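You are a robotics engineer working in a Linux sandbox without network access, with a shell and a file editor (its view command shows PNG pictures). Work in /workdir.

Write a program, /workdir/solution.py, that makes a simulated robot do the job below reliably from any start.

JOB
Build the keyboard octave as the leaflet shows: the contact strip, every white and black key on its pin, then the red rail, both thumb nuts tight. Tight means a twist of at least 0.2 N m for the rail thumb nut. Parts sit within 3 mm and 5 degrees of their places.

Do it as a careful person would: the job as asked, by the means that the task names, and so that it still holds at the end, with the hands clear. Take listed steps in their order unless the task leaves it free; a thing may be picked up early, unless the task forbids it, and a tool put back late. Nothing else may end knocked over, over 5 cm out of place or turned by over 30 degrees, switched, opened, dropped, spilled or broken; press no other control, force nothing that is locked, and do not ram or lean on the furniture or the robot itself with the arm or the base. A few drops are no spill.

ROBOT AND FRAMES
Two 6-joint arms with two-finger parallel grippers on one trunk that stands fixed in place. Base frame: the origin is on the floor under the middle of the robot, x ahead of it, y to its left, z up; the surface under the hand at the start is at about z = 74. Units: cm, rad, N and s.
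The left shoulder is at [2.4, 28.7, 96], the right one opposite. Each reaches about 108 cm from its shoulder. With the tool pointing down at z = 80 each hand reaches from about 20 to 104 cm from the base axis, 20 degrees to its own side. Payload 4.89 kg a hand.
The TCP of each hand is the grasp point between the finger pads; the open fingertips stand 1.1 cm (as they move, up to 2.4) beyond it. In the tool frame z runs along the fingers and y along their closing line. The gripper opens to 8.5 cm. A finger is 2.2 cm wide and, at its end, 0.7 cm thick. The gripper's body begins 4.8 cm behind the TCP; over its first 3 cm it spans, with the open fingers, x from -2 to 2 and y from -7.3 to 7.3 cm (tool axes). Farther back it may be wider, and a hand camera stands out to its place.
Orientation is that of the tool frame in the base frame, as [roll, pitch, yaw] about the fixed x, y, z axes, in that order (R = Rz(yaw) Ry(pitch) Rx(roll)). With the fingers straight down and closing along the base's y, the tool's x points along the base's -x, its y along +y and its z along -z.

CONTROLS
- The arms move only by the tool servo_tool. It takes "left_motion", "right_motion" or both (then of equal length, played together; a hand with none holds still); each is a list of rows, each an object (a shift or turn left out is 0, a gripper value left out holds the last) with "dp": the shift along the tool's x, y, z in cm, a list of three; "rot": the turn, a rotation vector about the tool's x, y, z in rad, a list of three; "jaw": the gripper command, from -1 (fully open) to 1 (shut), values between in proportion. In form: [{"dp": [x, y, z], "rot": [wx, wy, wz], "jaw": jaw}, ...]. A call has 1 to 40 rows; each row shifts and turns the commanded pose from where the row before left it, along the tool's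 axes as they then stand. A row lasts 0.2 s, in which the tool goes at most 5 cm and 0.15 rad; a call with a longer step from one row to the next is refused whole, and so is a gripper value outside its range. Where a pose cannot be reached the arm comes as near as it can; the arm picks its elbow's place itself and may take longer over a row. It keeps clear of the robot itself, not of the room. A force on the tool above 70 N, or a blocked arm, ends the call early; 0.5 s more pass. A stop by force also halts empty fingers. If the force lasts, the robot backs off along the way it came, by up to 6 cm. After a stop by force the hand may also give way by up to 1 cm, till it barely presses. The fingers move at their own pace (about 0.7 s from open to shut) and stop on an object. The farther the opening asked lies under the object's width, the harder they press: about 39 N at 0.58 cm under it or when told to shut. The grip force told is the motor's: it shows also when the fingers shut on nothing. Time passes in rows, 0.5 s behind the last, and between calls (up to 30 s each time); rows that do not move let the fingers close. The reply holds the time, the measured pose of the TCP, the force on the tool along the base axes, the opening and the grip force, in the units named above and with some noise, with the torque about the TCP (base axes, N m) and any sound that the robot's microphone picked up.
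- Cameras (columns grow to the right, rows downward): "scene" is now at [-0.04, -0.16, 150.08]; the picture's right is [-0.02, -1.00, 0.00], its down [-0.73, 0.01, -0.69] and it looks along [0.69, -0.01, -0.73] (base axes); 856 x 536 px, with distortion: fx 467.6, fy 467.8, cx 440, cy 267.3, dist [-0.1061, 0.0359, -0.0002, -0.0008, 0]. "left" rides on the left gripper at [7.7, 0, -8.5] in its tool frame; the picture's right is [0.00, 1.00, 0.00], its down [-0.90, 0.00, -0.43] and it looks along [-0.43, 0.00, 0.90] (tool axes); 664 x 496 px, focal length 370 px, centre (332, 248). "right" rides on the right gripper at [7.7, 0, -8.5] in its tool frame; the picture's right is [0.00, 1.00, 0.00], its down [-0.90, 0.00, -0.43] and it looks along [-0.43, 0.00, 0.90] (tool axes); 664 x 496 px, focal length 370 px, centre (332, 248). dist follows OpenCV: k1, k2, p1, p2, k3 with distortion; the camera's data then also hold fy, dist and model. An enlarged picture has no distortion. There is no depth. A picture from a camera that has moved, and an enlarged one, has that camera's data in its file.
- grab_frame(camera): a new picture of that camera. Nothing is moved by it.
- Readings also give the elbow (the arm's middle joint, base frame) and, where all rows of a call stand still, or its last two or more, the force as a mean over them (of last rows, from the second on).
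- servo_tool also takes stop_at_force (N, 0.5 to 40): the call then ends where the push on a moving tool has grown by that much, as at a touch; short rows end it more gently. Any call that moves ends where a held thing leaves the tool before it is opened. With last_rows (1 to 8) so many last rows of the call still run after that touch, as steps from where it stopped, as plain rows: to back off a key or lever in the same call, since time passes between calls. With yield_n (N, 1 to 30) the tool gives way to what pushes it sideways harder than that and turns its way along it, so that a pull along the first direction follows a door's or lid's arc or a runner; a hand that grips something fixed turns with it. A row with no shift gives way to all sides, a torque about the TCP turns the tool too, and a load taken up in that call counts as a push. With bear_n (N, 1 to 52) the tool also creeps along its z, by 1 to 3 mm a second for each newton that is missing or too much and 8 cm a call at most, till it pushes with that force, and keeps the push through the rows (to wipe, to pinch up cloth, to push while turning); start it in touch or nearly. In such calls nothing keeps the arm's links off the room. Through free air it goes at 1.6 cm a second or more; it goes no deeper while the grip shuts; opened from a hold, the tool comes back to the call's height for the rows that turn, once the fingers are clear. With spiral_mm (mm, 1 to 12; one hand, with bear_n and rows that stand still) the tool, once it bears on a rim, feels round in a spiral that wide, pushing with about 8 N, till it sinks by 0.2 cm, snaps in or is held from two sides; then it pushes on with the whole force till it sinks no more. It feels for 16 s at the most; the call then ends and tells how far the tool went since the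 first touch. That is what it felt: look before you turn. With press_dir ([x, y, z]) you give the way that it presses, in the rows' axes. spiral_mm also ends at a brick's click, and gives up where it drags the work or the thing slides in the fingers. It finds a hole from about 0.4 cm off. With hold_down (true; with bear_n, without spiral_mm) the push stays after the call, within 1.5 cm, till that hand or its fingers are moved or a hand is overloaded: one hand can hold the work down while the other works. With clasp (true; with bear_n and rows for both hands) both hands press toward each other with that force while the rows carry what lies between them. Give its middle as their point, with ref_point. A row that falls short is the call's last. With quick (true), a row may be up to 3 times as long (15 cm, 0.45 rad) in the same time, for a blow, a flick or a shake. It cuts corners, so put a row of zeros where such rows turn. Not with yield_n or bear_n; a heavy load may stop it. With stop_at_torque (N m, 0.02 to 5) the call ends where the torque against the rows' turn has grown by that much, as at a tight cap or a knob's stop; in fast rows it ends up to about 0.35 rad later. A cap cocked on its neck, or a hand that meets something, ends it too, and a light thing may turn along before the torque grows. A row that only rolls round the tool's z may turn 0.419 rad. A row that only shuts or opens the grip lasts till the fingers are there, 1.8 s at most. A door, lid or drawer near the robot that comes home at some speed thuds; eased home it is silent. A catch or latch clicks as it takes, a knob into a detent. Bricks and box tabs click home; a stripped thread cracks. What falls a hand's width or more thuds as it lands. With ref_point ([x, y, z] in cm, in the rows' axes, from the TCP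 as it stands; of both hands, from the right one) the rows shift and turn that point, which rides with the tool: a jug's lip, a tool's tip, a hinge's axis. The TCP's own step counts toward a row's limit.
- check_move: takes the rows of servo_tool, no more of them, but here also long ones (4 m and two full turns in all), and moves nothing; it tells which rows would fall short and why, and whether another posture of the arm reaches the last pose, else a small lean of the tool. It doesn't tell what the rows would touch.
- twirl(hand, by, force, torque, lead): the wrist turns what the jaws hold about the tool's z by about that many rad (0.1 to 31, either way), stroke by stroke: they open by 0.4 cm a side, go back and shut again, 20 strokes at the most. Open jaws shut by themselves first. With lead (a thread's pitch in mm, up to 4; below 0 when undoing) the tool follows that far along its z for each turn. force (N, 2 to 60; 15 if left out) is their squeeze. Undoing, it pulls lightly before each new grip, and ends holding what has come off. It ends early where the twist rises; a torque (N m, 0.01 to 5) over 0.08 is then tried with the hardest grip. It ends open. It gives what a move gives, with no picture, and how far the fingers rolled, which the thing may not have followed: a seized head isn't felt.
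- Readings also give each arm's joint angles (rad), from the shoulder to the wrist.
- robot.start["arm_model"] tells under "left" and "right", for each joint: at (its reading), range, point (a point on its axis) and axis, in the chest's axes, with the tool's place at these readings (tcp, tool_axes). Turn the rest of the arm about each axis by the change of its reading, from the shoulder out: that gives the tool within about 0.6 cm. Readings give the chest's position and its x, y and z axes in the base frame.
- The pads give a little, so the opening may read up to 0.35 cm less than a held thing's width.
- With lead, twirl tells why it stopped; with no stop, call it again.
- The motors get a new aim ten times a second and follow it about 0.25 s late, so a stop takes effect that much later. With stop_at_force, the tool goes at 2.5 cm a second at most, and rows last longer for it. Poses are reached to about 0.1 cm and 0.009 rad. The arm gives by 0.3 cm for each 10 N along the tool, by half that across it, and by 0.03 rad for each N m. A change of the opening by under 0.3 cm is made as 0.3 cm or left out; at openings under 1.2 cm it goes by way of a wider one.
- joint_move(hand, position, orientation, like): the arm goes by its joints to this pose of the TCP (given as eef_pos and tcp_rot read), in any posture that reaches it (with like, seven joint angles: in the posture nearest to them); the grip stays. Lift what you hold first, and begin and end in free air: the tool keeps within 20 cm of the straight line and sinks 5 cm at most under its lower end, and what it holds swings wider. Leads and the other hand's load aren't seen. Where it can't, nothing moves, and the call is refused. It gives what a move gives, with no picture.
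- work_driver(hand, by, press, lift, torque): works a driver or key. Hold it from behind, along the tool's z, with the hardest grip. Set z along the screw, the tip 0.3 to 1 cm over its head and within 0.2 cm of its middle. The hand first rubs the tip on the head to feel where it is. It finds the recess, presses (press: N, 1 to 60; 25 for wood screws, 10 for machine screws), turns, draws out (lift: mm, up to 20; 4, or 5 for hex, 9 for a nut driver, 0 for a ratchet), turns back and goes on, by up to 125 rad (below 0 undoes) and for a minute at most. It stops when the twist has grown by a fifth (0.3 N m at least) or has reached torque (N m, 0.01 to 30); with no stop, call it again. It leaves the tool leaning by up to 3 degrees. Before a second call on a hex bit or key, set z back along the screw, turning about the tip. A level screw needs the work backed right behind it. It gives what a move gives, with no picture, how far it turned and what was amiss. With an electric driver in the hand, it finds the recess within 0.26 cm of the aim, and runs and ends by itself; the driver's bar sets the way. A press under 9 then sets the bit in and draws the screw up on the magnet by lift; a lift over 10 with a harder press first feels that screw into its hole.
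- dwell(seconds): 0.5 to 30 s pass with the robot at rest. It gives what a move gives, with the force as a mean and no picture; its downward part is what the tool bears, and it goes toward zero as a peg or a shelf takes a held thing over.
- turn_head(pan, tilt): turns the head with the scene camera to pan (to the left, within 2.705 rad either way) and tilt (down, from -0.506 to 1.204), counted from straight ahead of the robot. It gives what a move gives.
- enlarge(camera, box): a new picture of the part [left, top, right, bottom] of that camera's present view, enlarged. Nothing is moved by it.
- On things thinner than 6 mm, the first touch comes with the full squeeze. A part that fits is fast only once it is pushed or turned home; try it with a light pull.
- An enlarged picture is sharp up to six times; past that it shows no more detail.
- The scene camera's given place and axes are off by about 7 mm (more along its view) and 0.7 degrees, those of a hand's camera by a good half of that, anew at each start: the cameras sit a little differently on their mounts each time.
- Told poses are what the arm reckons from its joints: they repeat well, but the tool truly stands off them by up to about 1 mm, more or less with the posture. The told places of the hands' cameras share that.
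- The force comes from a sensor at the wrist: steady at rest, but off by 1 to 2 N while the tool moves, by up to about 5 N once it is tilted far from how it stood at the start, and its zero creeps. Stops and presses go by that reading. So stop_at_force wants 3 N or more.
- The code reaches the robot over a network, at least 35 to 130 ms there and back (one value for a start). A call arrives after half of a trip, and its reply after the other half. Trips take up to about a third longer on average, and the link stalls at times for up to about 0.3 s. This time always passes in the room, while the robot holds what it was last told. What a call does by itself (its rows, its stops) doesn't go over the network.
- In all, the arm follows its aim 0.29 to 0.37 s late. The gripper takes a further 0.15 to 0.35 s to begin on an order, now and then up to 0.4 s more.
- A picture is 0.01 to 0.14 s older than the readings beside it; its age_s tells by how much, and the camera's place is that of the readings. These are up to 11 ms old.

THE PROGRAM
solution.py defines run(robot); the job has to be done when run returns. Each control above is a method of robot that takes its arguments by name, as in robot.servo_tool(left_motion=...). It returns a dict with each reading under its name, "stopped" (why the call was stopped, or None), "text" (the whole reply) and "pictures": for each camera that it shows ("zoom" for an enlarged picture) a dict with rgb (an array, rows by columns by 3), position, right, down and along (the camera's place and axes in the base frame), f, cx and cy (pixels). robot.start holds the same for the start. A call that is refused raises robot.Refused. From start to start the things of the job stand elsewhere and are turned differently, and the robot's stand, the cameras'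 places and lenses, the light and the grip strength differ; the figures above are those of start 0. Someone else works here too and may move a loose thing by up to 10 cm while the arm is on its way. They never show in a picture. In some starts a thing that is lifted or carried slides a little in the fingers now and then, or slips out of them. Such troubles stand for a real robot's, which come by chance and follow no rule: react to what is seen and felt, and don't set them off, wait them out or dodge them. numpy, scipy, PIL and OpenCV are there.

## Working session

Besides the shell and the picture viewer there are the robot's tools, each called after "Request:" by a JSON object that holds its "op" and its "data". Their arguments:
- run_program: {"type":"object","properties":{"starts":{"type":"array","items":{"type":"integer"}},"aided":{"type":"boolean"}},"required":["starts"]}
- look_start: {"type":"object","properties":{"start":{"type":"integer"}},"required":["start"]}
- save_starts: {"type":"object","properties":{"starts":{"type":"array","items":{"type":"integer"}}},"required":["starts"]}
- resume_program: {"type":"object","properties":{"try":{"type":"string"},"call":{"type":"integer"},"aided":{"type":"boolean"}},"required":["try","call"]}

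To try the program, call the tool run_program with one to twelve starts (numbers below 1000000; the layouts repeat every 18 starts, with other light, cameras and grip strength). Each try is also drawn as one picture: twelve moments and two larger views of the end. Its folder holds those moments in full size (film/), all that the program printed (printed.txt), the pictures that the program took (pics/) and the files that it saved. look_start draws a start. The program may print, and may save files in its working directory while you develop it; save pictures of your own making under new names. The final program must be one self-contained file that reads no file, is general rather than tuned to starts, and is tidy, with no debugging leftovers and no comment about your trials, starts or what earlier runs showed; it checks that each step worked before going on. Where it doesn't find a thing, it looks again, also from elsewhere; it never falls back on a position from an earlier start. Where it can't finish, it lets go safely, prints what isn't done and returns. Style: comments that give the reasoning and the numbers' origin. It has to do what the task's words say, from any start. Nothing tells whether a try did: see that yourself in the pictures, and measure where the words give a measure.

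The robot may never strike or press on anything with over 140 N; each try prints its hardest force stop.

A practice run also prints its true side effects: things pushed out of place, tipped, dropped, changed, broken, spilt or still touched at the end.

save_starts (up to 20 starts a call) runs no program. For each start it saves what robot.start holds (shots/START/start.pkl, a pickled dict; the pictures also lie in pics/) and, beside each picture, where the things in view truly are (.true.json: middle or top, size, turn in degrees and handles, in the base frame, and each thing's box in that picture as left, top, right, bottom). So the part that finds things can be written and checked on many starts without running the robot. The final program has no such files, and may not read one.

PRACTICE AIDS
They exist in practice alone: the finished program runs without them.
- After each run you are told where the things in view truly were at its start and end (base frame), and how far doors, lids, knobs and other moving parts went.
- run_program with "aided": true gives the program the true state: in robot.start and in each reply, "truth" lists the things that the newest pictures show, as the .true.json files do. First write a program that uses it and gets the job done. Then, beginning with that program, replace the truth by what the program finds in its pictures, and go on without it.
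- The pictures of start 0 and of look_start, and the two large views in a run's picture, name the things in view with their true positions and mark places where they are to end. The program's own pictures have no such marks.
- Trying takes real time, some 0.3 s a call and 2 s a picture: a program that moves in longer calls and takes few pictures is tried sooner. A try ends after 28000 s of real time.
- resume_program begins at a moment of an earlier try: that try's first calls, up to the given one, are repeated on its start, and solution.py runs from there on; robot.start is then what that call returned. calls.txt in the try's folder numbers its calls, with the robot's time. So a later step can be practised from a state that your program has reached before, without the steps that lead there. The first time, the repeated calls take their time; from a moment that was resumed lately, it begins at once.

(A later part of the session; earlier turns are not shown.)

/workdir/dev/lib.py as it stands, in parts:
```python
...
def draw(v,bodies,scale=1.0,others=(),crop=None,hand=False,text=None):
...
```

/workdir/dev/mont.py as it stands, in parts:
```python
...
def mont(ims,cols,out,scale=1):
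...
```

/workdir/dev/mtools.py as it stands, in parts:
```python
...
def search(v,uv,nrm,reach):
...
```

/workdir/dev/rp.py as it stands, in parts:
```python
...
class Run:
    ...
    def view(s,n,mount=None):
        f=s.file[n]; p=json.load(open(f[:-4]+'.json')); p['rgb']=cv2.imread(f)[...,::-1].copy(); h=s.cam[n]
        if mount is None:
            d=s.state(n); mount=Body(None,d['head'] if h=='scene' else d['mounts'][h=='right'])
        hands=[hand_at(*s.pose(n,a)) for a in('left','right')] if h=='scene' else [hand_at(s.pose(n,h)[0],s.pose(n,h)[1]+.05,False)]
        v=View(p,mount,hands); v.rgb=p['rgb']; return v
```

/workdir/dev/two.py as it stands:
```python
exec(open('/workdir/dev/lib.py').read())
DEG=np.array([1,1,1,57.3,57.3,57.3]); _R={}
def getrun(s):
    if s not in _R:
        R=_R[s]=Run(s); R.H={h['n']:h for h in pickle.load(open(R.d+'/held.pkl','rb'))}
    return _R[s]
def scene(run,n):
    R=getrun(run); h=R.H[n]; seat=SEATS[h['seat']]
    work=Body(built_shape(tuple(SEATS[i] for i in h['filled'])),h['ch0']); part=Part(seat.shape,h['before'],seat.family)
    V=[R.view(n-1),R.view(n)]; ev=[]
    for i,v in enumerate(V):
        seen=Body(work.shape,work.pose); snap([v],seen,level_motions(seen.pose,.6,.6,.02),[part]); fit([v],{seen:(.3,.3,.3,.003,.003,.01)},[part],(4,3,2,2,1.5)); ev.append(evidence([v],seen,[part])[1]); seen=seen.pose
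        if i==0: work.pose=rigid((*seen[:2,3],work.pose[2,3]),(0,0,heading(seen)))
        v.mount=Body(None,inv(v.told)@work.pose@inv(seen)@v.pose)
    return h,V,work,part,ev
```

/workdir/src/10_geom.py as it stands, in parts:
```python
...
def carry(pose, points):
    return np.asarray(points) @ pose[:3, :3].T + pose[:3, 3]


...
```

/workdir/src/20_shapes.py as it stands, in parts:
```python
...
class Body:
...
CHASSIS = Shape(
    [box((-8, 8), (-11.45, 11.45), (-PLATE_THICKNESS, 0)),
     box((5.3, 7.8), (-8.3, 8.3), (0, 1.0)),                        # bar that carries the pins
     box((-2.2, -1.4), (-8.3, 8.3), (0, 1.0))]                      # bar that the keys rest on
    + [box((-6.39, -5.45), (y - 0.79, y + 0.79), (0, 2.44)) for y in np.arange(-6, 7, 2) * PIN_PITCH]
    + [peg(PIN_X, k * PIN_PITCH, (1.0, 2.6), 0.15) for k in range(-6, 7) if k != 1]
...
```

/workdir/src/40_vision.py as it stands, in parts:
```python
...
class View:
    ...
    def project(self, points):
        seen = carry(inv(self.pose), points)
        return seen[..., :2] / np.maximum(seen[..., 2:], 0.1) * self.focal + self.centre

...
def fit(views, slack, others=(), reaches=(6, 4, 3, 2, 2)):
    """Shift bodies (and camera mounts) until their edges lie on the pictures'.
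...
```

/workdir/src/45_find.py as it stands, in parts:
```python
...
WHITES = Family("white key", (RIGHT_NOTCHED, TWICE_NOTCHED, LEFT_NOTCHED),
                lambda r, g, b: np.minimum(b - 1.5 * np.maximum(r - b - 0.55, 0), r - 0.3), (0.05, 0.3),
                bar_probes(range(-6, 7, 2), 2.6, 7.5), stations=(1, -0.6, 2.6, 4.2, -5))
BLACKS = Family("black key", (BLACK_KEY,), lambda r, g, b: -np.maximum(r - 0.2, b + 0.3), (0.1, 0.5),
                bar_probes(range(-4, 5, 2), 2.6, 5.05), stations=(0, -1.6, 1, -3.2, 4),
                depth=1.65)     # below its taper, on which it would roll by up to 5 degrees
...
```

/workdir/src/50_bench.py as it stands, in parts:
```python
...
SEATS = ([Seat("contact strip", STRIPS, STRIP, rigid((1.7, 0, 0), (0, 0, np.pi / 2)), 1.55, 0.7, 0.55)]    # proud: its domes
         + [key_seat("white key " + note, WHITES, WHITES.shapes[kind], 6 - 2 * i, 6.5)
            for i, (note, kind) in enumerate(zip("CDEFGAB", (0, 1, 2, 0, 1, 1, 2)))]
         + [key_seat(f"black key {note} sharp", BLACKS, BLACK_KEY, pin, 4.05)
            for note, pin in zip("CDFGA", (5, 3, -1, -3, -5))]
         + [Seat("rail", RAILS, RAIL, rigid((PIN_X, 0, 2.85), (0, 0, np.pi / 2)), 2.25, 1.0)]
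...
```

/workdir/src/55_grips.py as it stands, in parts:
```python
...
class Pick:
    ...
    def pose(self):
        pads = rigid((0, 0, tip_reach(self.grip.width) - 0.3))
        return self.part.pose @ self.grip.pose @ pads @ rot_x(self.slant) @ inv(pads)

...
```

```bash
cd /workdir && cat > dev/t_slot.py <<'EOF'
exec(open('/workdir/dev/two.py').read())
import sys
def whites(run,n,show=None):
    h,V,work,part,ev=scene(run,n); ch=work.pose
    ks=[Body(SEATS[i].shape,ch@SEATS[i].pose) for i in h['filled'] if SEATS[i].family is WHITES]
    bs=[Body(SEATS[i].shape,ch@SEATS[i].pose) for i in h['filled'] if SEATS[i].family is BLACKS]
    part.pose=h['after']
    fit(V,{k:[.15,.15,.01,.003,.003,.02] for k in ks+bs},[part,Body(CHASSIS,ch)],(3,2,2,1.5,1.5))
    out=[]
    for k,i in sorted(zip(ks+bs,[i for i in h['filled'] if SEATS[i].family is WHITES]+[i for i in h['filled'] if SEATS[i].family is BLACKS]),key=lambda a:-SEATS[a[1]].pose[1,3]):
        P=inv(ch@SEATS[i].pose)@k.pose
        out.append('%s x%+.2f y(%+.2f %+.2f)'%(SEATS[i].name[10:13],P[0,3],carry(P,[-2.7,0,0])[1],carry(P,[6.5,0,0])[1]))
    print(run,n,' | '.join(out))
    if show: return [draw(v,ks+bs,1.3,[part]) for v in V]
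for n in (393,405,447,470,493,497): 
    try: whites('017_start55',n)
    except KeyError as e: print('no',n)
for n in (333,391,414,437,474,497,501): whites('017_start59',n)
R=getrun('017_start55'); 
a=cv2.resize(R.view(401).rgb,None,fx=1.5,fy=1.5,interpolation=cv2.INTER_CUBIC); b=cv2.resize(R.view(402).rgb,None,fx=1.39,fy=1.39,interpolation=cv2.INTER_CUBIC)
mont([a,b],2,'/workdir/pics/slot.png')
EOF
OMP_NUM_THREADS=1 python dev/t_slot.py
```

```text
no 393
017_start55 405 C x+0.01 y(-0.01 +0.01) | D x+0.02 y(+0.01 +0.00) | E x+0.01 y(-0.02 -0.02) | F x-0.03 y(-0.01 -0.02) | G x+0.01 y(+0.04 +0.02) | A x-0.01 y(+0.07 +0.05) | A s x-0.02 y(+0.01 -0.03) | B x+0.03 y(-0.01 -0.03)
017_start55 447 C x+0.01 y(-0.00 +0.02) | D x+0.03 y(+0.00 +0.00) | E x+0.02 y(-0.03 -0.03) | F x-0.03 y(-0.02 -0.02) | G x+0.02 y(+0.03 +0.04) | A x-0.00 y(+0.05 +0.09) | A s x-0.02 y(+0.01 -0.04) | B x+0.03 y(-0.01 -0.03)
017_start55 470 C x+0.01 y(-0.00 +0.02) | D x+0.02 y(+0.00 +0.00) | E x+0.01 y(-0.03 -0.03) | F x-0.03 y(-0.02 -0.02) | G x+0.01 y(+0.03 +0.03) | A x-0.01 y(+0.05 +0.08) | A s x-0.02 y(+0.01 -0.03) | B x+0.03 y(-0.01 -0.03)
017_start55 493 C x+0.01 y(-0.00 +0.02) | D x+0.03 y(+0.00 +0.00) | E x+0.02 y(-0.03 -0.02) | F x-0.03 y(-0.02 -0.02) | G x+0.02 y(+0.03 +0.03) | A x-0.01 y(+0.05 +0.09) | A s x-0.01 y(+0.01 -0.03) | B x+0.03 y(-0.01 -0.03)
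017_start55 497 C x-0.00 y(-0.01 +0.01) | D x+0.01 y(+0.00 +0.00) | E x+0.00 y(-0.03 -0.03) | F x-0.04 y(-0.01 -0.01) | G x-0.00 y(+0.03 +0.04) | A x-0.03 y(+0.05 +0.07) | A s x-0.03 y(+0.01 -0.05) | B x+0.03 y(-0.01 -0.03)
017_start59 333 C x+0.04 y(+0.01 +0.03) | D x+0.04 y(-0.00 +0.01) | E x+0.04 y(-0.04 -0.03) | F x+0.06 y(-0.05 -0.05) | G x-0.01 y(+0.01 +0.07) | G s x+0.07 y(+0.01 +0.02) | A x+0.01 y(+0.03 +0.02) | A s x-0.12 y(+0.06 +0.06) | B x-0.01 y(+0.02 -0.03)
017_start59 391 C x+0.04 y(+0.01 +0.03) | D x+0.04 y(-0.01 +0.01) | E x+0.04 y(-0.05 -0.03) | F x+0.04 y(-0.05 -0.04) | G x-0.00 y(+0.01 +0.07) | G s x+0.07 y(+0.00 +0.01) | A x+0.01 y(+0.03 +0.02) | A s x-0.11 y(+0.06 +0.05) | B x-0.01 y(+0.02 -0.03)
017_start59 414 C x+0.04 y(+0.01 +0.03) | D x+0.04 y(-0.00 +0.01) | E x+0.04 y(-0.04 -0.03) | F x+0.05 y(-0.05 -0.04) | G x-0.01 y(+0.01 +0.07) | G s x+0.08 y(+0.00 +0.02) | A x+0.01 y(+0.03 +0.02) | A s x-0.02 y(+0.06 +0.05) | B x-0.02 y(+0.02 -0.03)
017_start59 437 C x+0.05 y(+0.01 +0.03) | D x+0.04 y(-0.00 +0.01) | E x+0.05 y(-0.04 -0.03) | F x+0.05 y(-0.05 -0.04) | G x-0.00 y(+0.01 +0.07) | G s x+0.07 y(+0.01 +0.02) | A x+0.01 y(+0.03 +0.02) | A s x-0.11 y(+0.06 +0.05) | B x-0.01 y(+0.02 -0.03)
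017_start59 474 C x+0.04 y(+0.01 +0.03) | D x+0.04 y(-0.00 +0.01) | E x+0.05 y(-0.04 -0.03) | F x+0.04 y(-0.02 -0.04) | G x-0.00 y(+0.01 +0.07) | G s x+0.09 y(+0.01 +0.01) | A x+0.01 y(+0.04 +0.03) | A s x-0.01 y(+0.06 +0.05) | B x-0.01 y(+0.02 -0.03)
017_start59 497 C x+0.04 y(+0.01 +0.02) | D x+0.05 y(-0.00 +0.01) | E x+0.05 y(-0.04 -0.04) | F x+0.05 y(-0.02 -0.04) | G x-0.01 y(+0.01 +0.07) | G s x+0.08 y(+0.01 +0.02) | A x+0.01 y(+0.04 +0.02) | A s x-0.10 y(+0.07 +0.05) | B x-0.00 y(+0.02 -0.04)
017_start59 501 C x+0.04 y(+0.01 +0.02) | D x+0.05 y(-0.00 +0.01) | E x+0.05 y(-0.04 -0.04) | F x+0.03 y(-0.03 -0.05) | G x-0.00 y(+0.01 +0.06) | G s x+0.08 y(-0.00 +0.02) | A x+0.00 y(+0.03 +0.02) | A s x-0.00 y(+0.06 +0.05) | B x-0.01 y(+0.02 -0.03)
```

```bash
cd /workdir && cat > dev/t_nutpic.py <<'EOF'
exec(open('/workdir/dev/two.py').read())
ims=[]
def crop(run,n,p,r=45):
    R=getrun(run); v=R.view(n); u=v.project(np.array(p)).astype(int); im=np.pad(v.rgb,((r,r),(r,r),(0,0)))[u[1]:u[1]+2*r,u[0]:u[0]+2*r]
    im=cv2.resize(im,(330,330),interpolation=cv2.INTER_CUBIC); cv2.putText(im,'%s %d'%(run[-2:],n),(4,16),0,.5,(255,0,0),1); return im
def shots(run,a,b): R=getrun(run); return [n for n in sorted(R.file) if a<=n<=b and R.cam[n]!='scene']
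for run,a,b,p in (('017_start55',680,688,(73.8,-12.5,75.7)),('017_start55',660,663,(69,-20.5,75.7)),('017_start55',716,719,(87.5,23.9,80.1)),('017_start50',867,873,(77.2,-25.1,76.3)),('017_start50',919,922,(73.9,.8,76.3)),('017_start50',929,933,(73.9,.8,76.3))):
    for n in shots(run,a,b): ims.append(crop(run,n,p))
R=getrun('017_start55')
for n in shots('017_start55',29,95):
    v=R.view(n); u=v.project(np.array([69,-20.5,75.7]))
    if norm(u-[332,180])<200 and norm(v.pose[:3,3]-[69,-20.5,75.7])<24 and len(ims)<15: ims.append(crop('017_start55',n,(69,-20.5,75.7)))
mont(ims,5,'/workdir/pics/nuts.png')
EOF
OMP_NUM_THREADS=1 python dev/t_nutpic.py
```

```text
(no output)
```

View /workdir/pics/nuts.png

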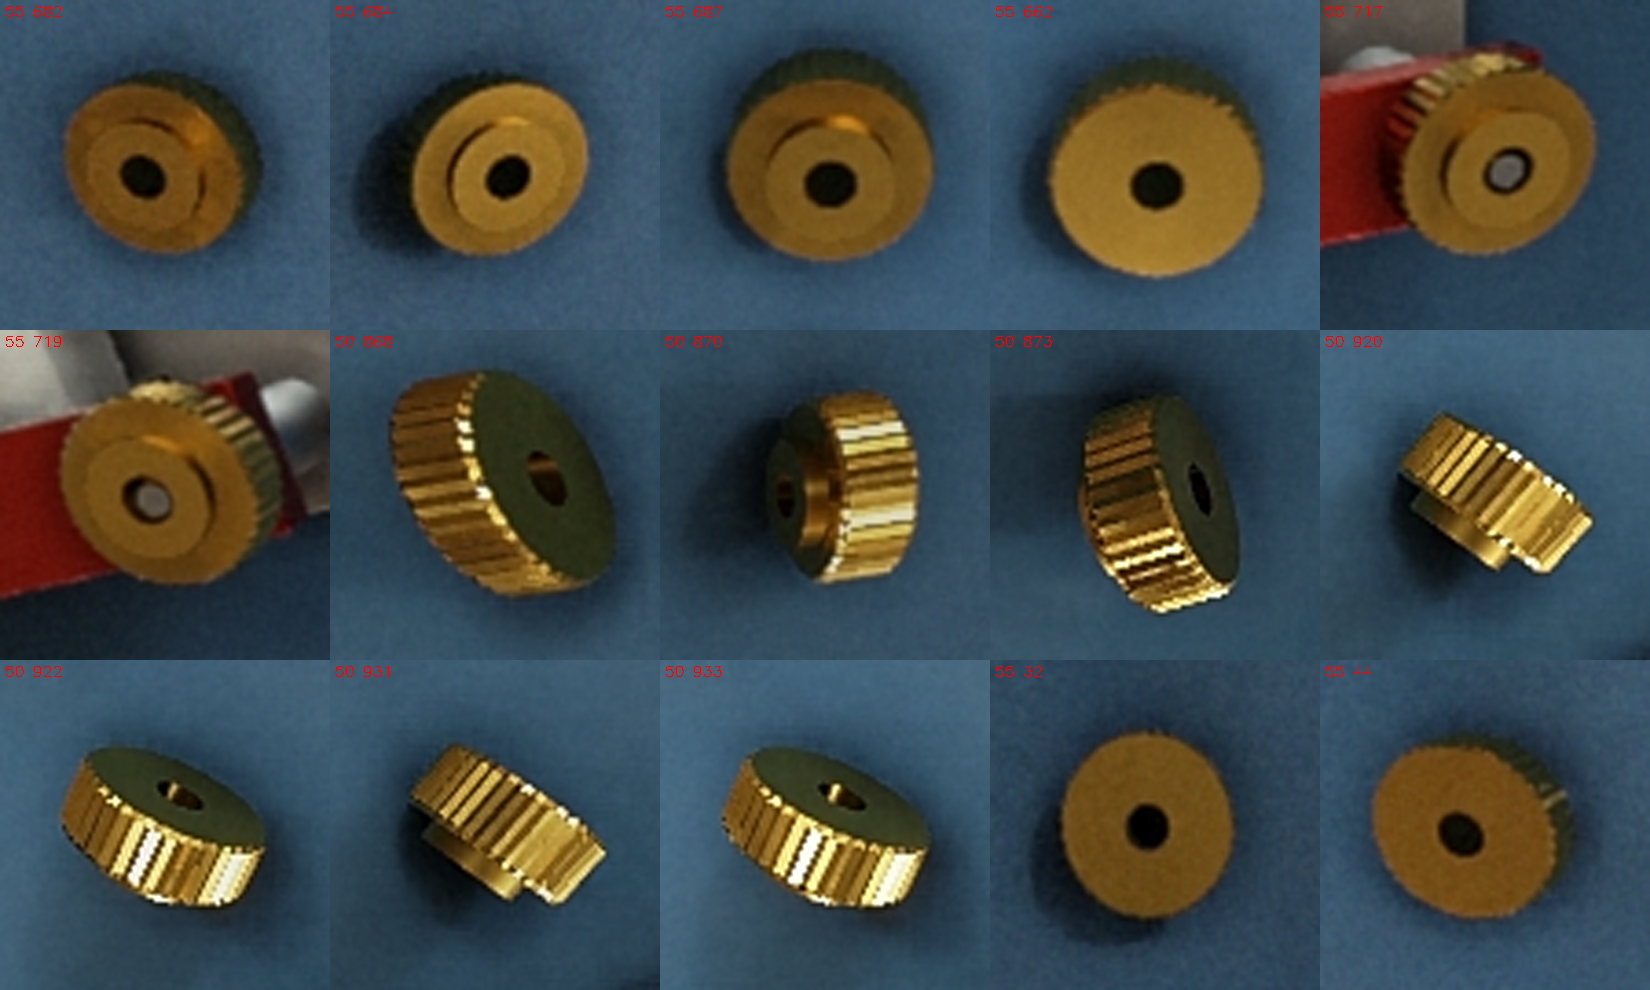

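```bash
cd /workdir && grep -n -B12 -A14 "held thing left" runs/017_start21/trace.txt | cut -c1-220 | sed -n 12,50p; echo ....; grep -n "Setback\|recover" runs/017_start21/trace.txt | head -30; echo; sed -n '/does not go onto/,+50p' runs/017_start21/trace.txt | cut -c1-220
```

```text
115-[286 506] insert black key G sharp [ 2.45 -3.54  1.  ]
116:[287 509]    stop row 11 (right hand): the held thing left the tool; the commanded [83.17, 0.35, 84.34] [0.1, -1.4, -0.6]
117:[287 509]   ! go the right arm did not arrive: stopped in row 11 (right hand): the held thing left the tool; the commanded pose is now the measured one
118:[287 509]   ! insert the right arm did not arrive: stopped in row 11 (right hand): the held thing left the tool; the commanded pose is now the measured one
119-[287 509] recover
120-[292 516]   chassis [80.88  3.86]
121-[292 516] state saved; filled 9
122-[292 516] survey black key
123-[296 524] inspect black key [83.17  0.32] -> []
124-[302 536] inspect black key [ 95.19 -22.14] -> [('black key0 [ 97.17 -22.48  72.62] h-96 r34 p2', 'true loose black  [98.3, -22.6, 74.6] yaw4.0 tilt90')]
125-[302 536]  missing [0, 0, 0, 0, 0] mat [78.94  3.86 74.96]
126-[302 536] state saved; filled 9
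127-[302 536] take black key0 [ 96.31 -23.32  78.16] h-91 r0 p-13 r x0.0 z1.25 lean0.00 fl0 sl0.00 pl0.60 w1.10
128-[304 543]   ! take a black key is not where it was
129-[304 543]   took: refit [-0.21  0.2   0.    0.05 -0.    0.47] open 2.28 off [-0.13 -0.18 -5.04 -0.06  0.08  0.52] true loose black  [98.3, -22.6, 74.6] yaw4.0 tilt90
130-[304 543] recover
131-[310 551]   chassis [80.88  3.86]
132-[310 551] state saved; filled 9
....
104:[268 469] recover
119:[287 509] recover
130:[304 543] recover
142:[322 596] recover
159:[350 643] recover
173:[371 682] recover
204:[432 757] recover
229:[473 866] recover
303:[624 1218] recover
333:[697 1385] recover
347:[720 1436] recover
364:[750 1495] recover
378:[773 1546] recover

[432 757]   ! insert the black key G sharp does not go onto its pins
[432 757] recover
[437 766]   chassis [80.87  3.86]
[437 766] put_down right
[439 776]    stop row 18 (right hand): the force on the tool changed by as much as [70.95, -12.13, 78.64] [0.4, -1.5, -0.7]
[441 779] state saved; filled 9
[441 779] survey black key
[445 783] inspect black key [ 70.93 -12.17] -> [('black key0 [ 70.9  -12.24  76.41] h-0 r0 p-0', 'true loose black  [71.1, -12.1, 76.5] yaw-90.0 tilt0')]
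[445 783]  missing [0, 0, 0, 0, 0] mat [78.94  3.86 74.96]
[445 783] state saved; filled 9
[445 783] take black key0 [ 70.9  -12.24  76.41] h-0 r0 p-0 r x0.0 z1.25 lean0.00 fl0 sl0.00 pl0.60 w1.10
[449 792]   took: refit [ 0.    0.01  0.   -0.05  0.11 -0.08] open 1.18 off [ 0.03 -0.02 -0.   -0.03  0.18 -0.04] true loose black  [71.1, -12.2, 76.6] yaw-90.0 tilt1
[450 793] insert black key G sharp [ 2.45 -3.54  1.  ]
[453 796]   load [ 0.07 -0.08 -0.01 -0.07  0.1  -0.06] ev [1.   0.96 0.92 0.87] REL [ 0.05 -0.05  3.79 -0.1  -0.02 -0.23] ch [80.89  3.86] -0.0 open 1.10 [83.5, 0.4, 81.9] yaw-90.0 tilt1
[455 800]    stop row 9 (right hand): the force on the tool changed by as much as  [83.22, 0.39, 82.02] [0.5, -0.9, 0.0]
[457 800]   load [-0.04 -0.06  0.01 -0.08  0.32 -0.05] ev [0.99 0.82 0.88 0.87] REL [-0.14 -0.01  1.86 -0.18  0.21  0.23] ch [80.87  3.87] 0.0 open 1.10 [83.4, 0.4, 80.0] yaw-90.0 tilt1
[460 802]   load [ 0.   -0.08 -0.01 -0.03  0.03 -0.15] ev [0.97 0.92 0.88 0.87] REL [-0.13 -0.    2.59 -0.07 -0.08  0.19] ch [80.88  3.87] -0.0 open 1.10 [83.4, 0.4, 80.7] yaw-90.0 tilt1
[464 807]   load [ 0.01 -0.08  0.01  0.05  0.25 -0.13] ev [0.95 0.71 0.86 0.89] REL [ 0.01 -0.05  1.06  0.08  0.03 -0.17] ch [80.89  3.87] -0.1 open 1.10 [83.5, 0.4, 79.2] yaw-90.0 tilt1
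[468 814]    stop row 12 (right hand): the force on the tool changed by as much as [83.28, 0.38, 81.89] [-0.8, -1.6, 1.9]
[469 815]   pressed 0.09
[469 815] state saved; filled 10
[471 836] turn_over r x4.0 z0.90 lean0.00 fl0 sl0.00 pl0.60 w1.80 | l x-1.6 z1.25 lean0.00 fl0 sl0.00 pl0.60 w1.10 [ 70.89 -10.12  79.46]
[471 836] take black key0 [ 97.07 -23.83  76.4 ] h-91 r-90 p-10 r x4.0 z0.90 lean0.00 fl0 sl0.00 pl0.60 w1.80
[473 866]   ! take a black key is not where it was
[473 866]   took: refit [-0.95  0.    0.01 -0.01  0.15 -0.  ] open 3.00 off [-1.06  0.08 -5.03  0.05 -0.24  0.05] true loose black  [98.3, -22.6, 74.6] yaw4.0 tilt90
[473 866]   ! turn_over a black key is not where it was
[473 866] recover
[479 875]   chassis [80.89  3.87]
[479 875] state saved; filled 10
[479 875] survey black key
[483 882] inspect black key [ 97.09 -22.91] -> [('black key0 [ 98.14 -22.75  74.46] h-97 r-90 p0', 'true loose black  [98.3, -22.6, 74.6] yaw4.0 tilt90')]
[483 882]  missing [0, 0, 0, 0, 0] mat [78.94  3.86 74.96]
[483 882] state saved; filled 10
[485 906] take black key0 [ 98.14 -22.75  74.46] h-97 r-90 p0 r x-1.4 z2.90 lean-0.04 fl1 sl0.00 pl0.60 w7.68
[489 926]   took: refit [-0.02  0.01 -0.08 -0.04  0.04 -0.04] open 7.71 off [-0.09 -0.01 -0.05  0.17  0.07 -0.01] true loose black  [98.3, -22.7, 74.6] yaw-6.0 tilt90
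[490 928] put_down right
[492 935]    stop row 18 (right hand): the force on the tool changed by as much as [69.55, -11.14, 76.87] [0.2, -1.3, -0.3]
[494 938] state saved; filled 10
[494 938] survey black key
[498 944] inspect black key [ 70.87 -12.19] -> [('black key0 [ 70.74 -12.22  75.51] h-0 r-90 p0', 'true loose black  [70.9, -12.1, 75.7] yaw8.0 tilt90')]
[498 944]  missing [0, 0, 0, 0, 0] mat [78.94  3.86 74.96]
[498 944] state saved; filled 10
[500 961] turn_over r x-1.6 z1.45 lean0.00 fl0 sl0.00 pl0.60 w2.90 | l x4.0 z0.15 lean0.00 fl0 sl0.00 pl0.60 w1.10 [ 70.87 -18.12  79.46]
[500 961] take black key0 [ 70.74 -12.22  75.51] h-0 r-90 p0 r x-1.6 z1.45 lean0.00 fl0 sl0.00 pl0.60 w2.90
[504 985]   took: refit [ 0.02  0.    0.01 -0.02  0.06  0.01] open 2.89 off [ 0.    0.03 -0.02 -0.   -0.01 -0.03] true loose black  [70.9, -12.2, 75.7] yaw95.0 tilt90
[506 988] take black key0 [ 70.92 -17.15  80.51] h-0 r-45 p-0 l x4.0 z0.15 lean0.00 fl0 sl0.00 pl0.60 w1.10
[510 998]   took: refit [ 0.19 -0.1  -0.    0.04  0.08  0.46] open 1.18 off [-0.    0.04 -0.01  0.17  0.12  0.1 ] true loose black  [71.1, -17.2, 80.6] yaw-90.0 tilt45
[512 1000] put_down left
[515 1010]    stop row 18 (left hand): the force on the tool changed by as much as  [72.87, -18.1, 77.55] [0.7, 0.1, 1.0]
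[517 1012] state saved; filled 10
[517 1012] survey black key
```

```bash
cd /workdir && grep -v "load \|stop row\|state saved\|twist\|missing\|survey" runs/017_start33/trace.txt | cut -c1-200 | sed -n 1,140p
```

```text
[11 18] sounded [81.87  9.05 75.65] [80.82  9.49 75.74]
[28 45] bench [81.1   8.88 75.64] -0.002 [79.04  8.87 75.04] [array([-0.18, -0.05,  0.65, -0.24, -0.37, -0.48]), array([ 0.05,  0.  ,  0.18,  0.16, -0.41,  0.45])] [-0.91  0.2   0.67 -0.23  0.5   0.76
[34 58] inspect black key [ 89.04 -33.13] -> [('black key0 [ 90.38 -33.82  75.44] h-153 r0 p-0', 'true loose black  [90.3, -33.7, 75.4] yaw117.0 tilt0')]
[38 65] inspect black key [ 96.04 -28.38] -> [('black key0 [ 97.31 -28.41  75.44] h92 r0 p-0', 'true loose black  [97.3, -28.3, 75.4] yaw2.0 tilt0')]
[42 72] inspect thumb nut [ 68.79 -25.63] -> [('thumb nut0 [ 69.05 -25.65  75.69] h2 r0 p0', 'true rail thumb n [69.0, -25.5, 75.7] yaw-90.0 tilt0')]
[46 76] inspect thumb nut [ 75.79 -25.38] -> [('thumb nut0 [ 76.04 -25.63  75.69] h-0 r0 p-0', 'true rail thumb n [76.0, -25.5, 75.7] yaw-90.0 tilt0')]
[50 80] inspect white key [ 72.54 -18.88] -> [('white key0 [ 72.06 -19.12  75.94] h2 r0 p-0', 'true right notche [72.0, -19.0, 76.0] yaw-88.0 tilt0')]
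[54 92] inspect black key [ 60.54 -14.38] -> [('black key0 [ 61.77 -14.54  74.31] h-89 r0 p-2', 'true loose black  [61.2, -14.5, 75.4] yaw-180.0 tilt0')]
[58 99] inspect white key [ 72.54 -13.38] -> [('white key1 [ 72.05 -13.62  75.94] h-2 r0 p-0', 'true twice notche [72.0, -13.5, 76.0] yaw-92.0 tilt0')]
[62 111] inspect black key [95.79 -5.63] -> [('black key0 [98.27 -5.53 74.54] h-88 r-90 p0', 'true loose black  [98.2, -5.4, 74.6] yaw2.0 tilt90')]
[66 118] inspect black key [88.29 -5.63] -> [('black key0 [89.1  -5.52 76.49] h7 r0 p0', 'true loose black  [89.1, -5.4, 76.5] yaw-83.0 tilt0')]
[71 130] inspect white key [60.04  4.37] -> [('white key1 [60.28  4.35 75.72] h-31 r0 p6', 'true twice notche [60.2, 4.3, 75.8] yaw-121.0 tilt7')]
[75 142] inspect white key [72.29 31.37] -> [('white key2 [72.08 31.53 75.94] h2 r0 p-0', 'true left notched [72.0, 31.5, 76.0] yaw-88.0 tilt0')]
[79 154] inspect rail [91.54 34.37] -> [('rail0 [91.1  34.5  76.54] h90 r0 p0', 'true red hinge ra [91.0, 34.5, 76.5] yaw-90.0 tilt0')]
[83 158] inspect contact strip [85.04 34.37] -> [('contact strip0 [85.04 34.5  76.32] h90 r0 p0', 'true contact stri [85.0, 34.5, 76.6] yaw-90.0 tilt0')]
[87 164] inspect white key [72.54 37.12] -> [('white key1 [72.09 37.03 75.94] h-2 r0 p-0', 'true twice notche [72.0, 37.0, 76.0] yaw-92.0 tilt0')]
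[91 174] inspect white key [96.79 37.37] -> [('white key2 [97.15 37.5  75.54] h-83 r-31 p-4', 'true left notched [97.0, 37.5, 75.6] yaw-171.0 tilt30')]
[95 185] inspect white key [72.54 42.87] -> [('white key0 [72.1  42.52 75.94] h3 r0 p-0', 'true right notche [72.0, 42.5, 76.0] yaw-87.0 tilt0')]
[95 185] take contact strip0 [85.04 34.5  76.32] h90 r0 p0 l x0.0 z-0.10 lean0.00 fl0 sl0.00 pl0.60 w2.00
[99 199]   took: refit [ 0.06 -0.02  0.   -0.02 -0.19  0.05] open 2.00 off [ 0.03 -0.07  0.07  0.3  -0.03  0.15] true contact stri [85.2, 34.5, 76.6] yaw-90.0 tilt0
[100 200] insert contact strip [1.7 0.  0. ]
[112 217]   pressed 0.56
[112 217] take white key1 [60.28  4.35 75.72] h-31 r0 p6 l x1.0 z1.05 lean0.00 fl0 sl0.00 pl0.60 w1.09
[116 227]   took: refit [-0.05 -0.07  0.01  0.01 -0.07  0.04] open 1.16 off [-0.01 -0.09 -0.07  0.09  0.15 -0.04] true twice notche [60.2, 4.3, 75.8] yaw-121.0 tilt8
[117 228] insert white key A [ 0.   -4.71  1.  ]
[129 245]   pressed 0.09
[129 245] take white key2 [72.08 31.53 75.94] h2 r0 p-0 l x1.0 z1.05 lean0.00 fl0 sl0.00 pl0.60 w1.66
[133 253]   took: refit [-0.02 -0.03  0.01 -0.   -0.14  0.01] open 1.68 off [-0.03  0.06  0.03 -0.26  0.25  0.05] true left notched [72.0, 31.6, 76.0] yaw-88.0 tilt1
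[134 254] insert white key E [0.   2.36 1.  ]
[146 272]   pressed 0.06
[146 272] take white key1 [ 72.05 -13.62  75.94] h-2 r0 p-0 r x1.0 z1.05 lean0.00 fl0 sl0.00 pl0.60 w1.09
[151 284]   took: refit [ 0.01  0.02  0.    0.   -0.    0.  ] open 1.08 off [-0.    0.   -0.05 -0.26  0.12  0.28] true twice notche [72.0, -13.6, 76.0] yaw-92.0 tilt1
[152 285] insert white key G [ 0.   -2.36  1.  ]
[164 302]   pressed 0.10
[164 302] take white key0 [ 72.06 -19.12  75.94] h2 r0 p-0 r x-0.6 z1.05 lean0.00 fl0 sl0.00 pl0.60 w1.66
[168 309]   took: refit [ 0.    0.02 -0.   -0.    0.1  -0.01] open 1.68 off [ 0.02  0.05 -0.   -0.21  0.18 -0.01] true right notche [72.0, -19.1, 76.0] yaw-88.0 tilt0
[169 311] insert white key F [0. 0. 1.]
[188 333]   pressed 0.12
[188 333] take white key1 [72.09 37.03 75.94] h-2 r0 p-0 l x1.0 z1.05 lean0.00 fl0 sl0.00 pl0.60 w1.09
[193 345]   took: refit [-0.01 -0.02  0.01  0.   -0.04  0.04] open 1.08 off [-0.01  0.07  0.    0.32 -0.13  0.05] true twice notche [72.0, 37.1, 76.0] yaw-92.0 tilt0
[194 346] insert white key D [0.   4.71 1.  ]
[206 364]   pressed 0.07
[206 364] take white key0 [72.1  42.52 75.94] h3 r0 p-0 l x1.0 z1.05 lean0.00 fl0 sl0.00 pl0.60 w1.66
[210 374]   took: refit [-0.05 -0.    0.01  0.01 -0.12  0.04] open 1.68 off [-0.05  0.01  0.01 -0.08 -0.05 -0.04] true right notche [72.0, 42.5, 76.0] yaw-87.0 tilt0
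[211 375] insert white key C [0.   7.07 1.  ]
[223 393]   pressed 0.08
[225 399] take white key2 [97.15 37.5  75.54] h-83 r-31 p-4 l x-0.7 z1.35 lean0.30 fl0 sl-0.48 pl0.60 w1.66
[229 408]   took: refit [ 0.07  0.02 -0.    0.04 -0.06 -0.17] open 1.83 off [-0.02  0.03 -0.21  0.   -0.08  0.38] true left notched [97.3, 37.5, 75.6] yaw-169.0 tilt27
[230 410] put_down left
[239 432] inspect white key [71.14 -5.18] -> [('white key2 [71.23 -5.87 75.93] h-4 r0 p0', 'true left notched [71.2, -5.8, 76.0] yaw-94.0 tilt0')]
[239 432] take white key2 [71.23 -5.87 75.93] h-4 r0 p0 r x1.0 z1.05 lean0.00 fl0 sl0.00 pl0.60 w1.66
[243 441]   took: refit [ 0.02  0.   -0.   -0.    0.05 -0.  ] open 1.68 off [ 0.    0.02 -0.01  0.09 -0.05  0.05] true left notched [71.2, -5.9, 76.0] yaw-94.0 tilt0
[244 442] insert white key B [ 0.   -7.07  1.  ]
[256 460]   pressed 0.09
[256 460] take black key0 [89.1  -5.52 76.49] h7 r0 p0 r x0.0 z1.25 lean0.00 fl0 sl0.00 pl0.60 w1.10
[260 468]   took: refit [ 0.01 -0.03  0.   -0.   -0.   -0.02] open 1.16 off [ 0.04  0.03  0.07  0.02 -0.17 -0.01] true loose black  [89.1, -5.5, 76.6] yaw-82.0 tilt3
[261 469] insert black key A sharp [ 2.45 -5.89  1.  ]
[280 492]   pressed 0.10
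[280 492] take black key0 [ 97.31 -28.41  75.44] h92 r0 p-0 r x-1.6 z1.41 lean0.15 fl0 sl0.12 pl0.60 w1.10
[284 531]   took: refit [ 0.02 -0.01 -0.   -0.02  0.08 -0.51] open 1.16 off [-0.06  0.    0.01  0.18 -0.31  0.04] true loose black  [97.3, -28.3, 75.5] yaw1.0 tilt4
[285 532] insert black key G sharp [ 2.45 -3.54  1.  ]
[302 550]   ! insert the black key G sharp has slid too far in the fingers
[302 550] recover
[307 559]   chassis [81.16  8.93]
[307 559] put_down right
[315 576] inspect black key [69.13 -5.12] -> [('black key0 [69.05 -5.05 76.48] h0 r0 p-0', 'true loose black  [69.0, -5.0, 76.5] yaw-90.0 tilt0')]
[315 576] take black key0 [69.05 -5.05 76.48] h0 r0 p-0 l x0.0 z1.25 lean0.00 fl0 sl0.00 pl0.60 w1.10
[320 591]   took: refit [ 0.04  0.15  0.   -0.01 -0.07  0.14] open 1.16 off [-0.08  0.01 -0.06 -0.05  0.18  0.17] true loose black  [69.0, -4.9, 76.6] yaw-90.0 tilt0
[321 592] insert black key G sharp [ 2.45 -3.54  1.  ]
[333 608]   pressed 0.06
[333 608] take black key0 [ 90.38 -33.82  75.44] h-153 r0 p-0 r x-1.6 z1.25 lean0.00 fl0 sl0.00 pl0.60 w1.10
[338 652]   took: refit [-0.01  0.04 -0.   -0.06  0.11 -0.  ] open 1.16 off [ 0.01  0.08 -0.04  0.26  0.12 -0.3 ] true loose black  [90.5, -33.9, 75.5] yaw118.0 tilt0
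[339 654] insert black key F sharp [ 2.45 -1.18  1.  ]
[351 673]   pressed 0.12
[353 693] take black key0 [98.27 -5.53 74.54] h-88 r-90 p0 r x-1.4 z2.99 lean-0.05 fl1 sl0.00 pl0.60 w7.68
[357 704]   took: refit [ 0.03  0.01 -0.03  0.08  0.42 -0.02] open 7.71 off [-0.04 -0.02 -0.07  0.01 -0.21 -0.11] true loose black  [98.2, -5.6, 74.6] yaw15.0 tilt90
[358 706] put_down right
[366 723] inspect black key [71.07 -7.13] -> [('black key0 [71.12 -7.31 75.58] h-0 r-90 p-0', 'true loose black  [71.1, -7.2, 75.7] yaw8.0 tilt90')]
[368 742] turn_over r x-1.6 z1.45 lean0.00 fl0 sl0.00 pl0.60 w2.90 | l x4.0 z0.15 lean0.00 fl0 sl0.00 pl0.60 w1.10 [ 71.07 -13.14  79.53]
[368 742] take black key0 [71.12 -7.31 75.58] h-0 r-90 p-0 r x-1.6 z1.45 lean0.00 fl0 sl0.00 pl0.60 w2.90
[372 766]   took: refit [ 0.06  0.   -0.01 -0.04 -0.17  0.07] open 2.93 off [ 0.01 -0.03 -0.04  0.05 -0.07  0.17] true loose black  [71.1, -7.4, 75.7] yaw157.0 tilt90
[374 769] take black key0 [ 71.1  -12.12  80.59] h0 r-45 p0 l x4.0 z0.15 lean0.00 fl0 sl0.00 pl0.60 w1.10
[378 778]   took: refit [-0.07 -0.07 -0.    0.02  0.04 -0.04] open 1.16 off [-0.11  0.04 -0.03  0.04  0.2  -0.28] true loose black  [71.0, -12.2, 80.6] yaw-90.0 tilt45
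[380 781] put_down left
[390 803] inspect black key [ 71.06 -13.16] -> [('black key0 [ 70.91 -13.23  76.48] h-0 r0 p-0', 'true loose black  [70.8, -13.1, 76.5] yaw-90.0 tilt0')]
[390 803] take black key0 [ 70.91 -13.23  76.48] h-0 r0 p-0 l x0.0 z1.25 lean0.00 fl0 sl0.00 pl0.60 w1.10
[395 817]   took: refit [0.09 0.13 0.   0.   0.05 0.18] open 1.12 off [ 0.    0.03  0.02 -0.09  0.23  0.38] true loose black  [70.8, -13.1, 76.6] yaw-90.0 tilt1
[396 818] insert black key D sharp [2.45 3.54 1.  ]
[408 836]   pressed 0.05
[410 859] recover
[413 875]   chassis [81.13  9.03]
[417 882] inspect black key [ 61.77 -14.54] -> [('black key0 [ 61.33 -14.56  75.43] h-90 r0 p0', 'true loose black  [61.2, -14.5, 75.4] yaw-180.0 tilt0')]
[417 882] take black key0 [ 61.33 -14.56  75.43] h-90 r0 p0 l x0.0 z1.25 lean0.00 fl0 sl0.00 pl0.60 w1.10
[422 897]   took: refit [-0.11 -0.07  0.    0.02  0.08  0.7 ] open 1.16 off [-0.03  0.06  0.01 -0.01 -0.08  0.15] true loose black  [61.3, -14.5, 75.5] yaw-180.0 tilt1
[423 898] insert black key C sharp [2.45 5.89 1.  ]
[435 916]   pressed 0.06
[435 916] take rail0 [91.1  34.5  76.54] h90 r0 p0 l x0.0 z0.15 lean0.00 fl0 sl0.00 pl0.60 w2.20
[439 925]   took: refit [ 0.05  0.02  0.    0.   -0.01 -0.03] open 2.20 off [ 0.04 -0.02  0.01  0.09 -0.11 -0.04] true red hinge ra [91.1, 34.5, 76.6] yaw-90.0 tilt0
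[440 926] insert rail [6.5  0.   2.85]
[452 947]   pressed 0.09
[452 947] take thumb nut0 [ 76.04 -25.63  75.69] h-0 r0 p-0 r x0.0 z0.36 lean0.15 fl0 sl0.00 pl0.60 w2.48
[457 959]   took: refit [ 0.01  0.01  0.   -0.01  0.01 -1.97] open 2.60 off [ 0.05  0.02  0.03 -0.43 -0.23 -0.27] true rail thumb n [76.0, -25.6, 75.8] yaw-90.0 tilt0
[458 960] insert right thumb nut [  6.5  -10.     3.75]
[471 978]   pressed 0.68
[471 978] take thumb nut0 [ 69.05 -25.65  75.69] h2 r0 p0 l x0.0 z0.36 lean0.15 fl0 sl0.00 pl0.60 w2.48
[476 991]   took: refit [ 0.11  0.15  0.   -0.   -0.04 -2.05] open 2.60 off [-0.    0.04 -0.03 -0.2   0.15  0.04] true rail thumb n [69.0, -25.4, 75.8] yaw-90.0 tilt0
[477 993] insert left thumb nut [ 6.5  10.    3.75]
[525 1042]   pressed 0.60
[525 1042] screw left thumb nut
[576 1157]   pressed 0.06
[576 1157] screw right thumb nut
[654 1363]   pressed 0.10
[655 1367] END
```

```bash
cd /workdir && cat > dev/s_insp.py <<'EOF'
import re,sys,glob,numpy as np
np.set_printoptions(precision=2,suppress=True,linewidth=200)
tot=0;bad=0
for d in sorted(sum((glob.glob('runs/'+p) for p in sys.argv[1:]),[])):
    try: L=open(d+'/trace.txt').read().splitlines()
    except: continue
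    for l in L:
        if '] inspect' not in l: continue
        tot+=1
        m=re.search(r"-> \[\('(.*?) \[(.*?)\] (.*?)', 'true (.*?) \[(.*?)\] (.*?)'",l)
        if not m:
            if l.endswith('-> []'): print(d[5:],l[:70])
            continue
        a=np.array(m.group(2).split(),float); b=np.array(m.group(5).split(','),float)
        if np.linalg.norm(a-b)>0.45: bad+=1; print(d[5:],l[:190])
print(tot,bad)
EOF
python dev/s_insp.py '016_*' '017_*' | grep -v "017_start50.*thumb"
```

```text
016_start14 [28 50] inspect black key [ 87.19 -41.6 ] -> []
016_start14 [48 85] inspect black key [100.94 -27.85] -> []
016_start14 [241 486] inspect white key [76.93 32.47] -> []
016_start14 [251 502] inspect black key [101.17 -27.73] -> []
016_start14 [279 554] inspect black key [101.17 -27.73] -> []
016_start14 [282 563] inspect black key [93.42 20.52] -> []
016_start18 [52 95] inspect black key [ 59.28 -27.2 ] -> [('black key0 [ 60.26 -28.07  75.53] h-83 r-27 p-0', 'true loose black  [59.8, -27.7, 75.4] yaw-174.0 tilt0')]
016_start18 [298 565] inspect black key [ 60.08 -27.67] -> [('black key0 [ 60.64 -28.31  74.41] h-83 r0 p0', 'true loose black  [60.2, -27.6, 75.4] yaw-174.0 tilt0')]
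016_start3 [28 50] inspect black key [ 85.91 -39.8 ] -> []
016_start3 [192 366] inspect white key [ 72.06 -23.91] -> []
016_start3 [198 379] inspect black key [ 86.05 -39.42] -> []
016_start3 [260 489] inspect black key [ 86.05 -39.67] -> []
016_start3 [263 498] inspect black key [48.05 22.08] -> []
016_start3 [284 529] inspect black key [ 86.8  -39.17] -> []
016_start3 [289 542] inspect black key [88.8  34.83] -> []
016_start3 [294 552] inspect black key [83.3  -4.17] -> [('black key0 [83.97 -3.09 77.36] h180 r-58 p0', 'true left notched [81.1, -3.1, 77.6] yaw-90.0 tilt0')]
016_start3 [374 715] inspect black key [83.92 -3.08] -> [('black key0 [81.49 -2.71 77.51] h-5 r-108 p0', 'true loose black  [81.6, -1.8, 78.1] yaw-95.0 tilt0')]
016_start3 [446 942] inspect black key [81.49 -2.71] -> [('black key0 [81.17 -2.91 78.08] h-9 r-105 p10', 'true loose black  [81.6, -1.8, 78.1] yaw-95.0 tilt0')]
016_start3 [455 989] inspect black key [81.17 -2.91] -> [('black key0 [81.56 -2.67 77.6 ] h-5 r-105 p0', 'true loose black  [81.6, -1.8, 78.1] yaw-95.0 tilt0')]
016_start3 [464 1035] inspect black key [81.56 -2.67] -> [('black key0 [80.84 -2.63 77.58] h175 r106 p-0', 'true loose black  [81.6, -1.8, 78.1] yaw-95.0 tilt0')]
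016_start3 [473 1081] inspect black key [80.84 -2.63] -> [('black key0 [81.97 -3.38 78.53] h175 r-152 p-0', 'true loose black  [81.6, -1.8, 78.1] yaw-95.0 tilt0')]
016_start3 [482 1127] inspect black key [81.97 -3.38] -> [('black key0 [81.33 -2.81 78.13] h-13 r-87 p-5', 'true loose black  [81.6, -1.8, 78.1] yaw-95.0 tilt0')]
016_start3 [491 1174] inspect black key [81.33 -2.81] -> [('black key0 [81.5  -3.49 77.74] h175 r-161 p-0', 'true loose black  [81.6, -1.8, 78.1] yaw-95.0 tilt0')]
016_start37 [81 159] inspect contact strip [84.58 39.51] -> [('contact strip0 [85.05 39.27 76.18] h90 r0 p-0', 'true contact stri [85.0, 39.5, 76.6] yaw-90.0 tilt0')]
016_start41 [524 901] inspect thumb nut [92.48 -0.92] -> []
017_start21 [54 92] inspect black key [ 94.92 -22.38] -> [('black key0 [ 96.31 -23.32  78.16] h-91 r0 p-13', 'true loose black  [98.3, -22.6, 74.6] yaw4.0 tilt90')]
017_start21 [296 524] inspect black key [83.17  0.32] -> []
017_start21 [302 536] inspect black key [ 95.19 -22.14] -> [('black key0 [ 97.17 -22.48  72.62] h-96 r34 p2', 'true loose black  [98.3, -22.6, 74.6] yaw4.0 tilt90')]
017_start21 [314 558] inspect black key [ 96.51 -23.12] -> [('black key0 [ 97.07 -23.83  76.4 ] h-91 r-90 p-10', 'true loose black  [98.3, -22.6, 74.6] yaw4.0 tilt90')]
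017_start21 [629 1239] inspect black key [ 97.17 -22.48] -> []
017_start21 [633 1246] inspect black key [47.94 21.86] -> []
017_start21 [635 1247] inspect black key [47.94 14.61] -> []
017_start21 [657 1281] inspect black key [88.69 34.86] -> []
017_start21 [660 1288] inspect black key [ 94.19 -31.64] -> []
017_start33 [54 92] inspect black key [ 60.54 -14.38] -> [('black key0 [ 61.77 -14.54  74.31] h-89 r0 p-2', 'true loose black  [61.2, -14.5, 75.4] yaw-180.0 tilt0')]
017_start50 [231 443] inspect white key [76.03 32.55] -> []
017_start55 [673 1198] inspect thumb nut [76.03 -3.54] -> []
017_start55 [679 1208] inspect thumb nut [93.01  3.95] -> []
351 18
```

```bash
cd /workdir && sed -n '/\[624 1218\]/,/\[697 /p' runs/017_start21/trace.txt | cut -c1-200 | head -40; cat > dev/t_bad.py <<'EOF'
exec(open('/workdir/dev/two.py').read())
ims=[]
def crop(run,n,p,r=130):
    R=getrun(run); v=R.view(n); u=v.project(np.array(p)).astype(int); im=np.pad(v.rgb,((r,r),(r,r),(0,0)))[u[1]:u[1]+2*r,u[0]:u[0]+2*r]
    im=(255*(cv2.resize(im,(390,390),interpolation=cv2.INTER_CUBIC)/255.)**.6).astype(np.uint8); cv2.putText(im,'%s %d'%(run[-2:],n),(4,16),0,.5,(255,0,0),1); return im
def shots(run,a,b): R=getrun(run); return [n for n in sorted(R.file) if a<=n<=b and R.cam[n]!='scene']
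for run,a,b,p in (('017_start21',51,54,(98.3,-22.6,74.6)),('017_start21',299,302,(98.3,-22.6,74.6)),('017_start21',311,314,(98.3,-22.6,74.6)),('017_start33',51,54,(61.2,-14.5,75.4)),('016_start18',49,52,(59.8,-27.7,75.4)),('017_start21',293,296,(83.2,.3,78.5))):
    for n in shots(run,a,b): ims.append(crop(run,n,p))
mont(ims,4,'/workdir/pics/bad.png')
EOF
OMP_NUM_THREADS=1 python dev/t_bad.py
```

```text
[624 1218] recover
[627 1233]   chassis [80.86  3.82]
[627 1233] state saved; filled 12
[627 1233] survey black key
[629 1239] inspect black key [ 97.17 -22.48] -> []
[633 1246] inspect black key [47.94 21.86] -> []
[635 1247] inspect black key [47.94 14.61] -> []
[635 1247] SWEEP
[657 1281] inspect black key [88.69 34.86] -> []
[660 1288] inspect black key [ 94.19 -31.64] -> []
[664 1293] inspect black key [82.69 -6.39] -> [('black key0 [81.85 -6.07 77.64] h20 r-55 p17', 'true loose black  [82.0, -6.0, 77.8] yaw-93.0 tilt57')]
[664 1293]  missing [0, 0, 0, 0, 0] mat [78.94  3.86 74.96]
[664 1293] state saved; filled 12
[666 1299] turn_over r x-1.6 z1.45 lean0.15 fl0 sl0.00 pl0.60 w2.90 | l x4.0 z0.15 lean0.00 fl0 sl0.00 pl0.60 w1.10 [ 68.88 -14.11  79.46]
[666 1299] take black key0 [81.85 -6.07 77.64] h20 r-55 p17 r x-1.6 z1.45 lean0.15 fl0 sl0.00 pl0.60 w2.90
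[670 1328]   took: refit [ 0.03  0.    0.03 -0.01  0.5   0.04] open 2.93 off [-0.01 -0.04  0.03 -0.15 -0.08  0.09] true loose black  [82.0, -6.0, 77.8] yaw-93.0 tilt58
[672 1332] take black key0 [ 68.89 -13.05  80.5 ] h-0 r-45 p0 l x4.0 z0.15 lean0.00 fl0 sl0.00 pl0.60 w1.10
[676 1341]   took: refit [ 0.15 -0.1  -0.   -0.06  0.07  0.7 ] open 1.10 off [-0.07  0.01  0.02 -0.04  0.05  0.1 ] true loose black  [69.1, -13.1, 80.6] yaw-90.0 tilt46
[678 1344] put_down left
[681 1354]    stop row 18 (left hand): the force on the tool changed by as much as  [74.92, -12.15, 77.52] [0.6, 0.8, 0.3]
[683 1356] state saved; filled 12
[683 1356] survey black key
[688 1366] inspect black key [ 70.91 -12.13] -> [('black key0 [ 70.65 -12.26  76.41] h-0 r0 p0', 'true loose black  [70.8, -12.2, 76.5] yaw-90.0 tilt0')]
[688 1366]  missing [0, 0, 0, 0, 0] mat [78.94  3.86 74.96]
[688 1366] state saved; filled 12
[688 1366] take black key0 [ 70.65 -12.26  76.41] h-0 r0 p0 l x0.0 z1.25 lean0.00 fl0 sl0.00 pl0.60 w1.10
[693 1380]   took: refit [ 0.26  0.07 -0.   -0.01  0.07  0.1 ] open 1.18 off [-0.08  0.02 -0.04 -0.03 -0.36 -0.28] true loose black  [70.8, -12.2, 76.6] yaw-89.0 tilt0
[694 1382] insert black key C sharp [2.45 5.89 1.  ]
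[697 1385]   load [-0.35 -0.06  0.02 -0.21  0.49  0.18] ev [0.93 0.88 0.91 0.9 ] REL [-0.48 -0.19  3.71 -0.3   0.32 -0.02] ch [81.08  3.93] -0.1 open 1.10 [83.2, 9.7, 81.8] yaw-90.0 tilt1
```

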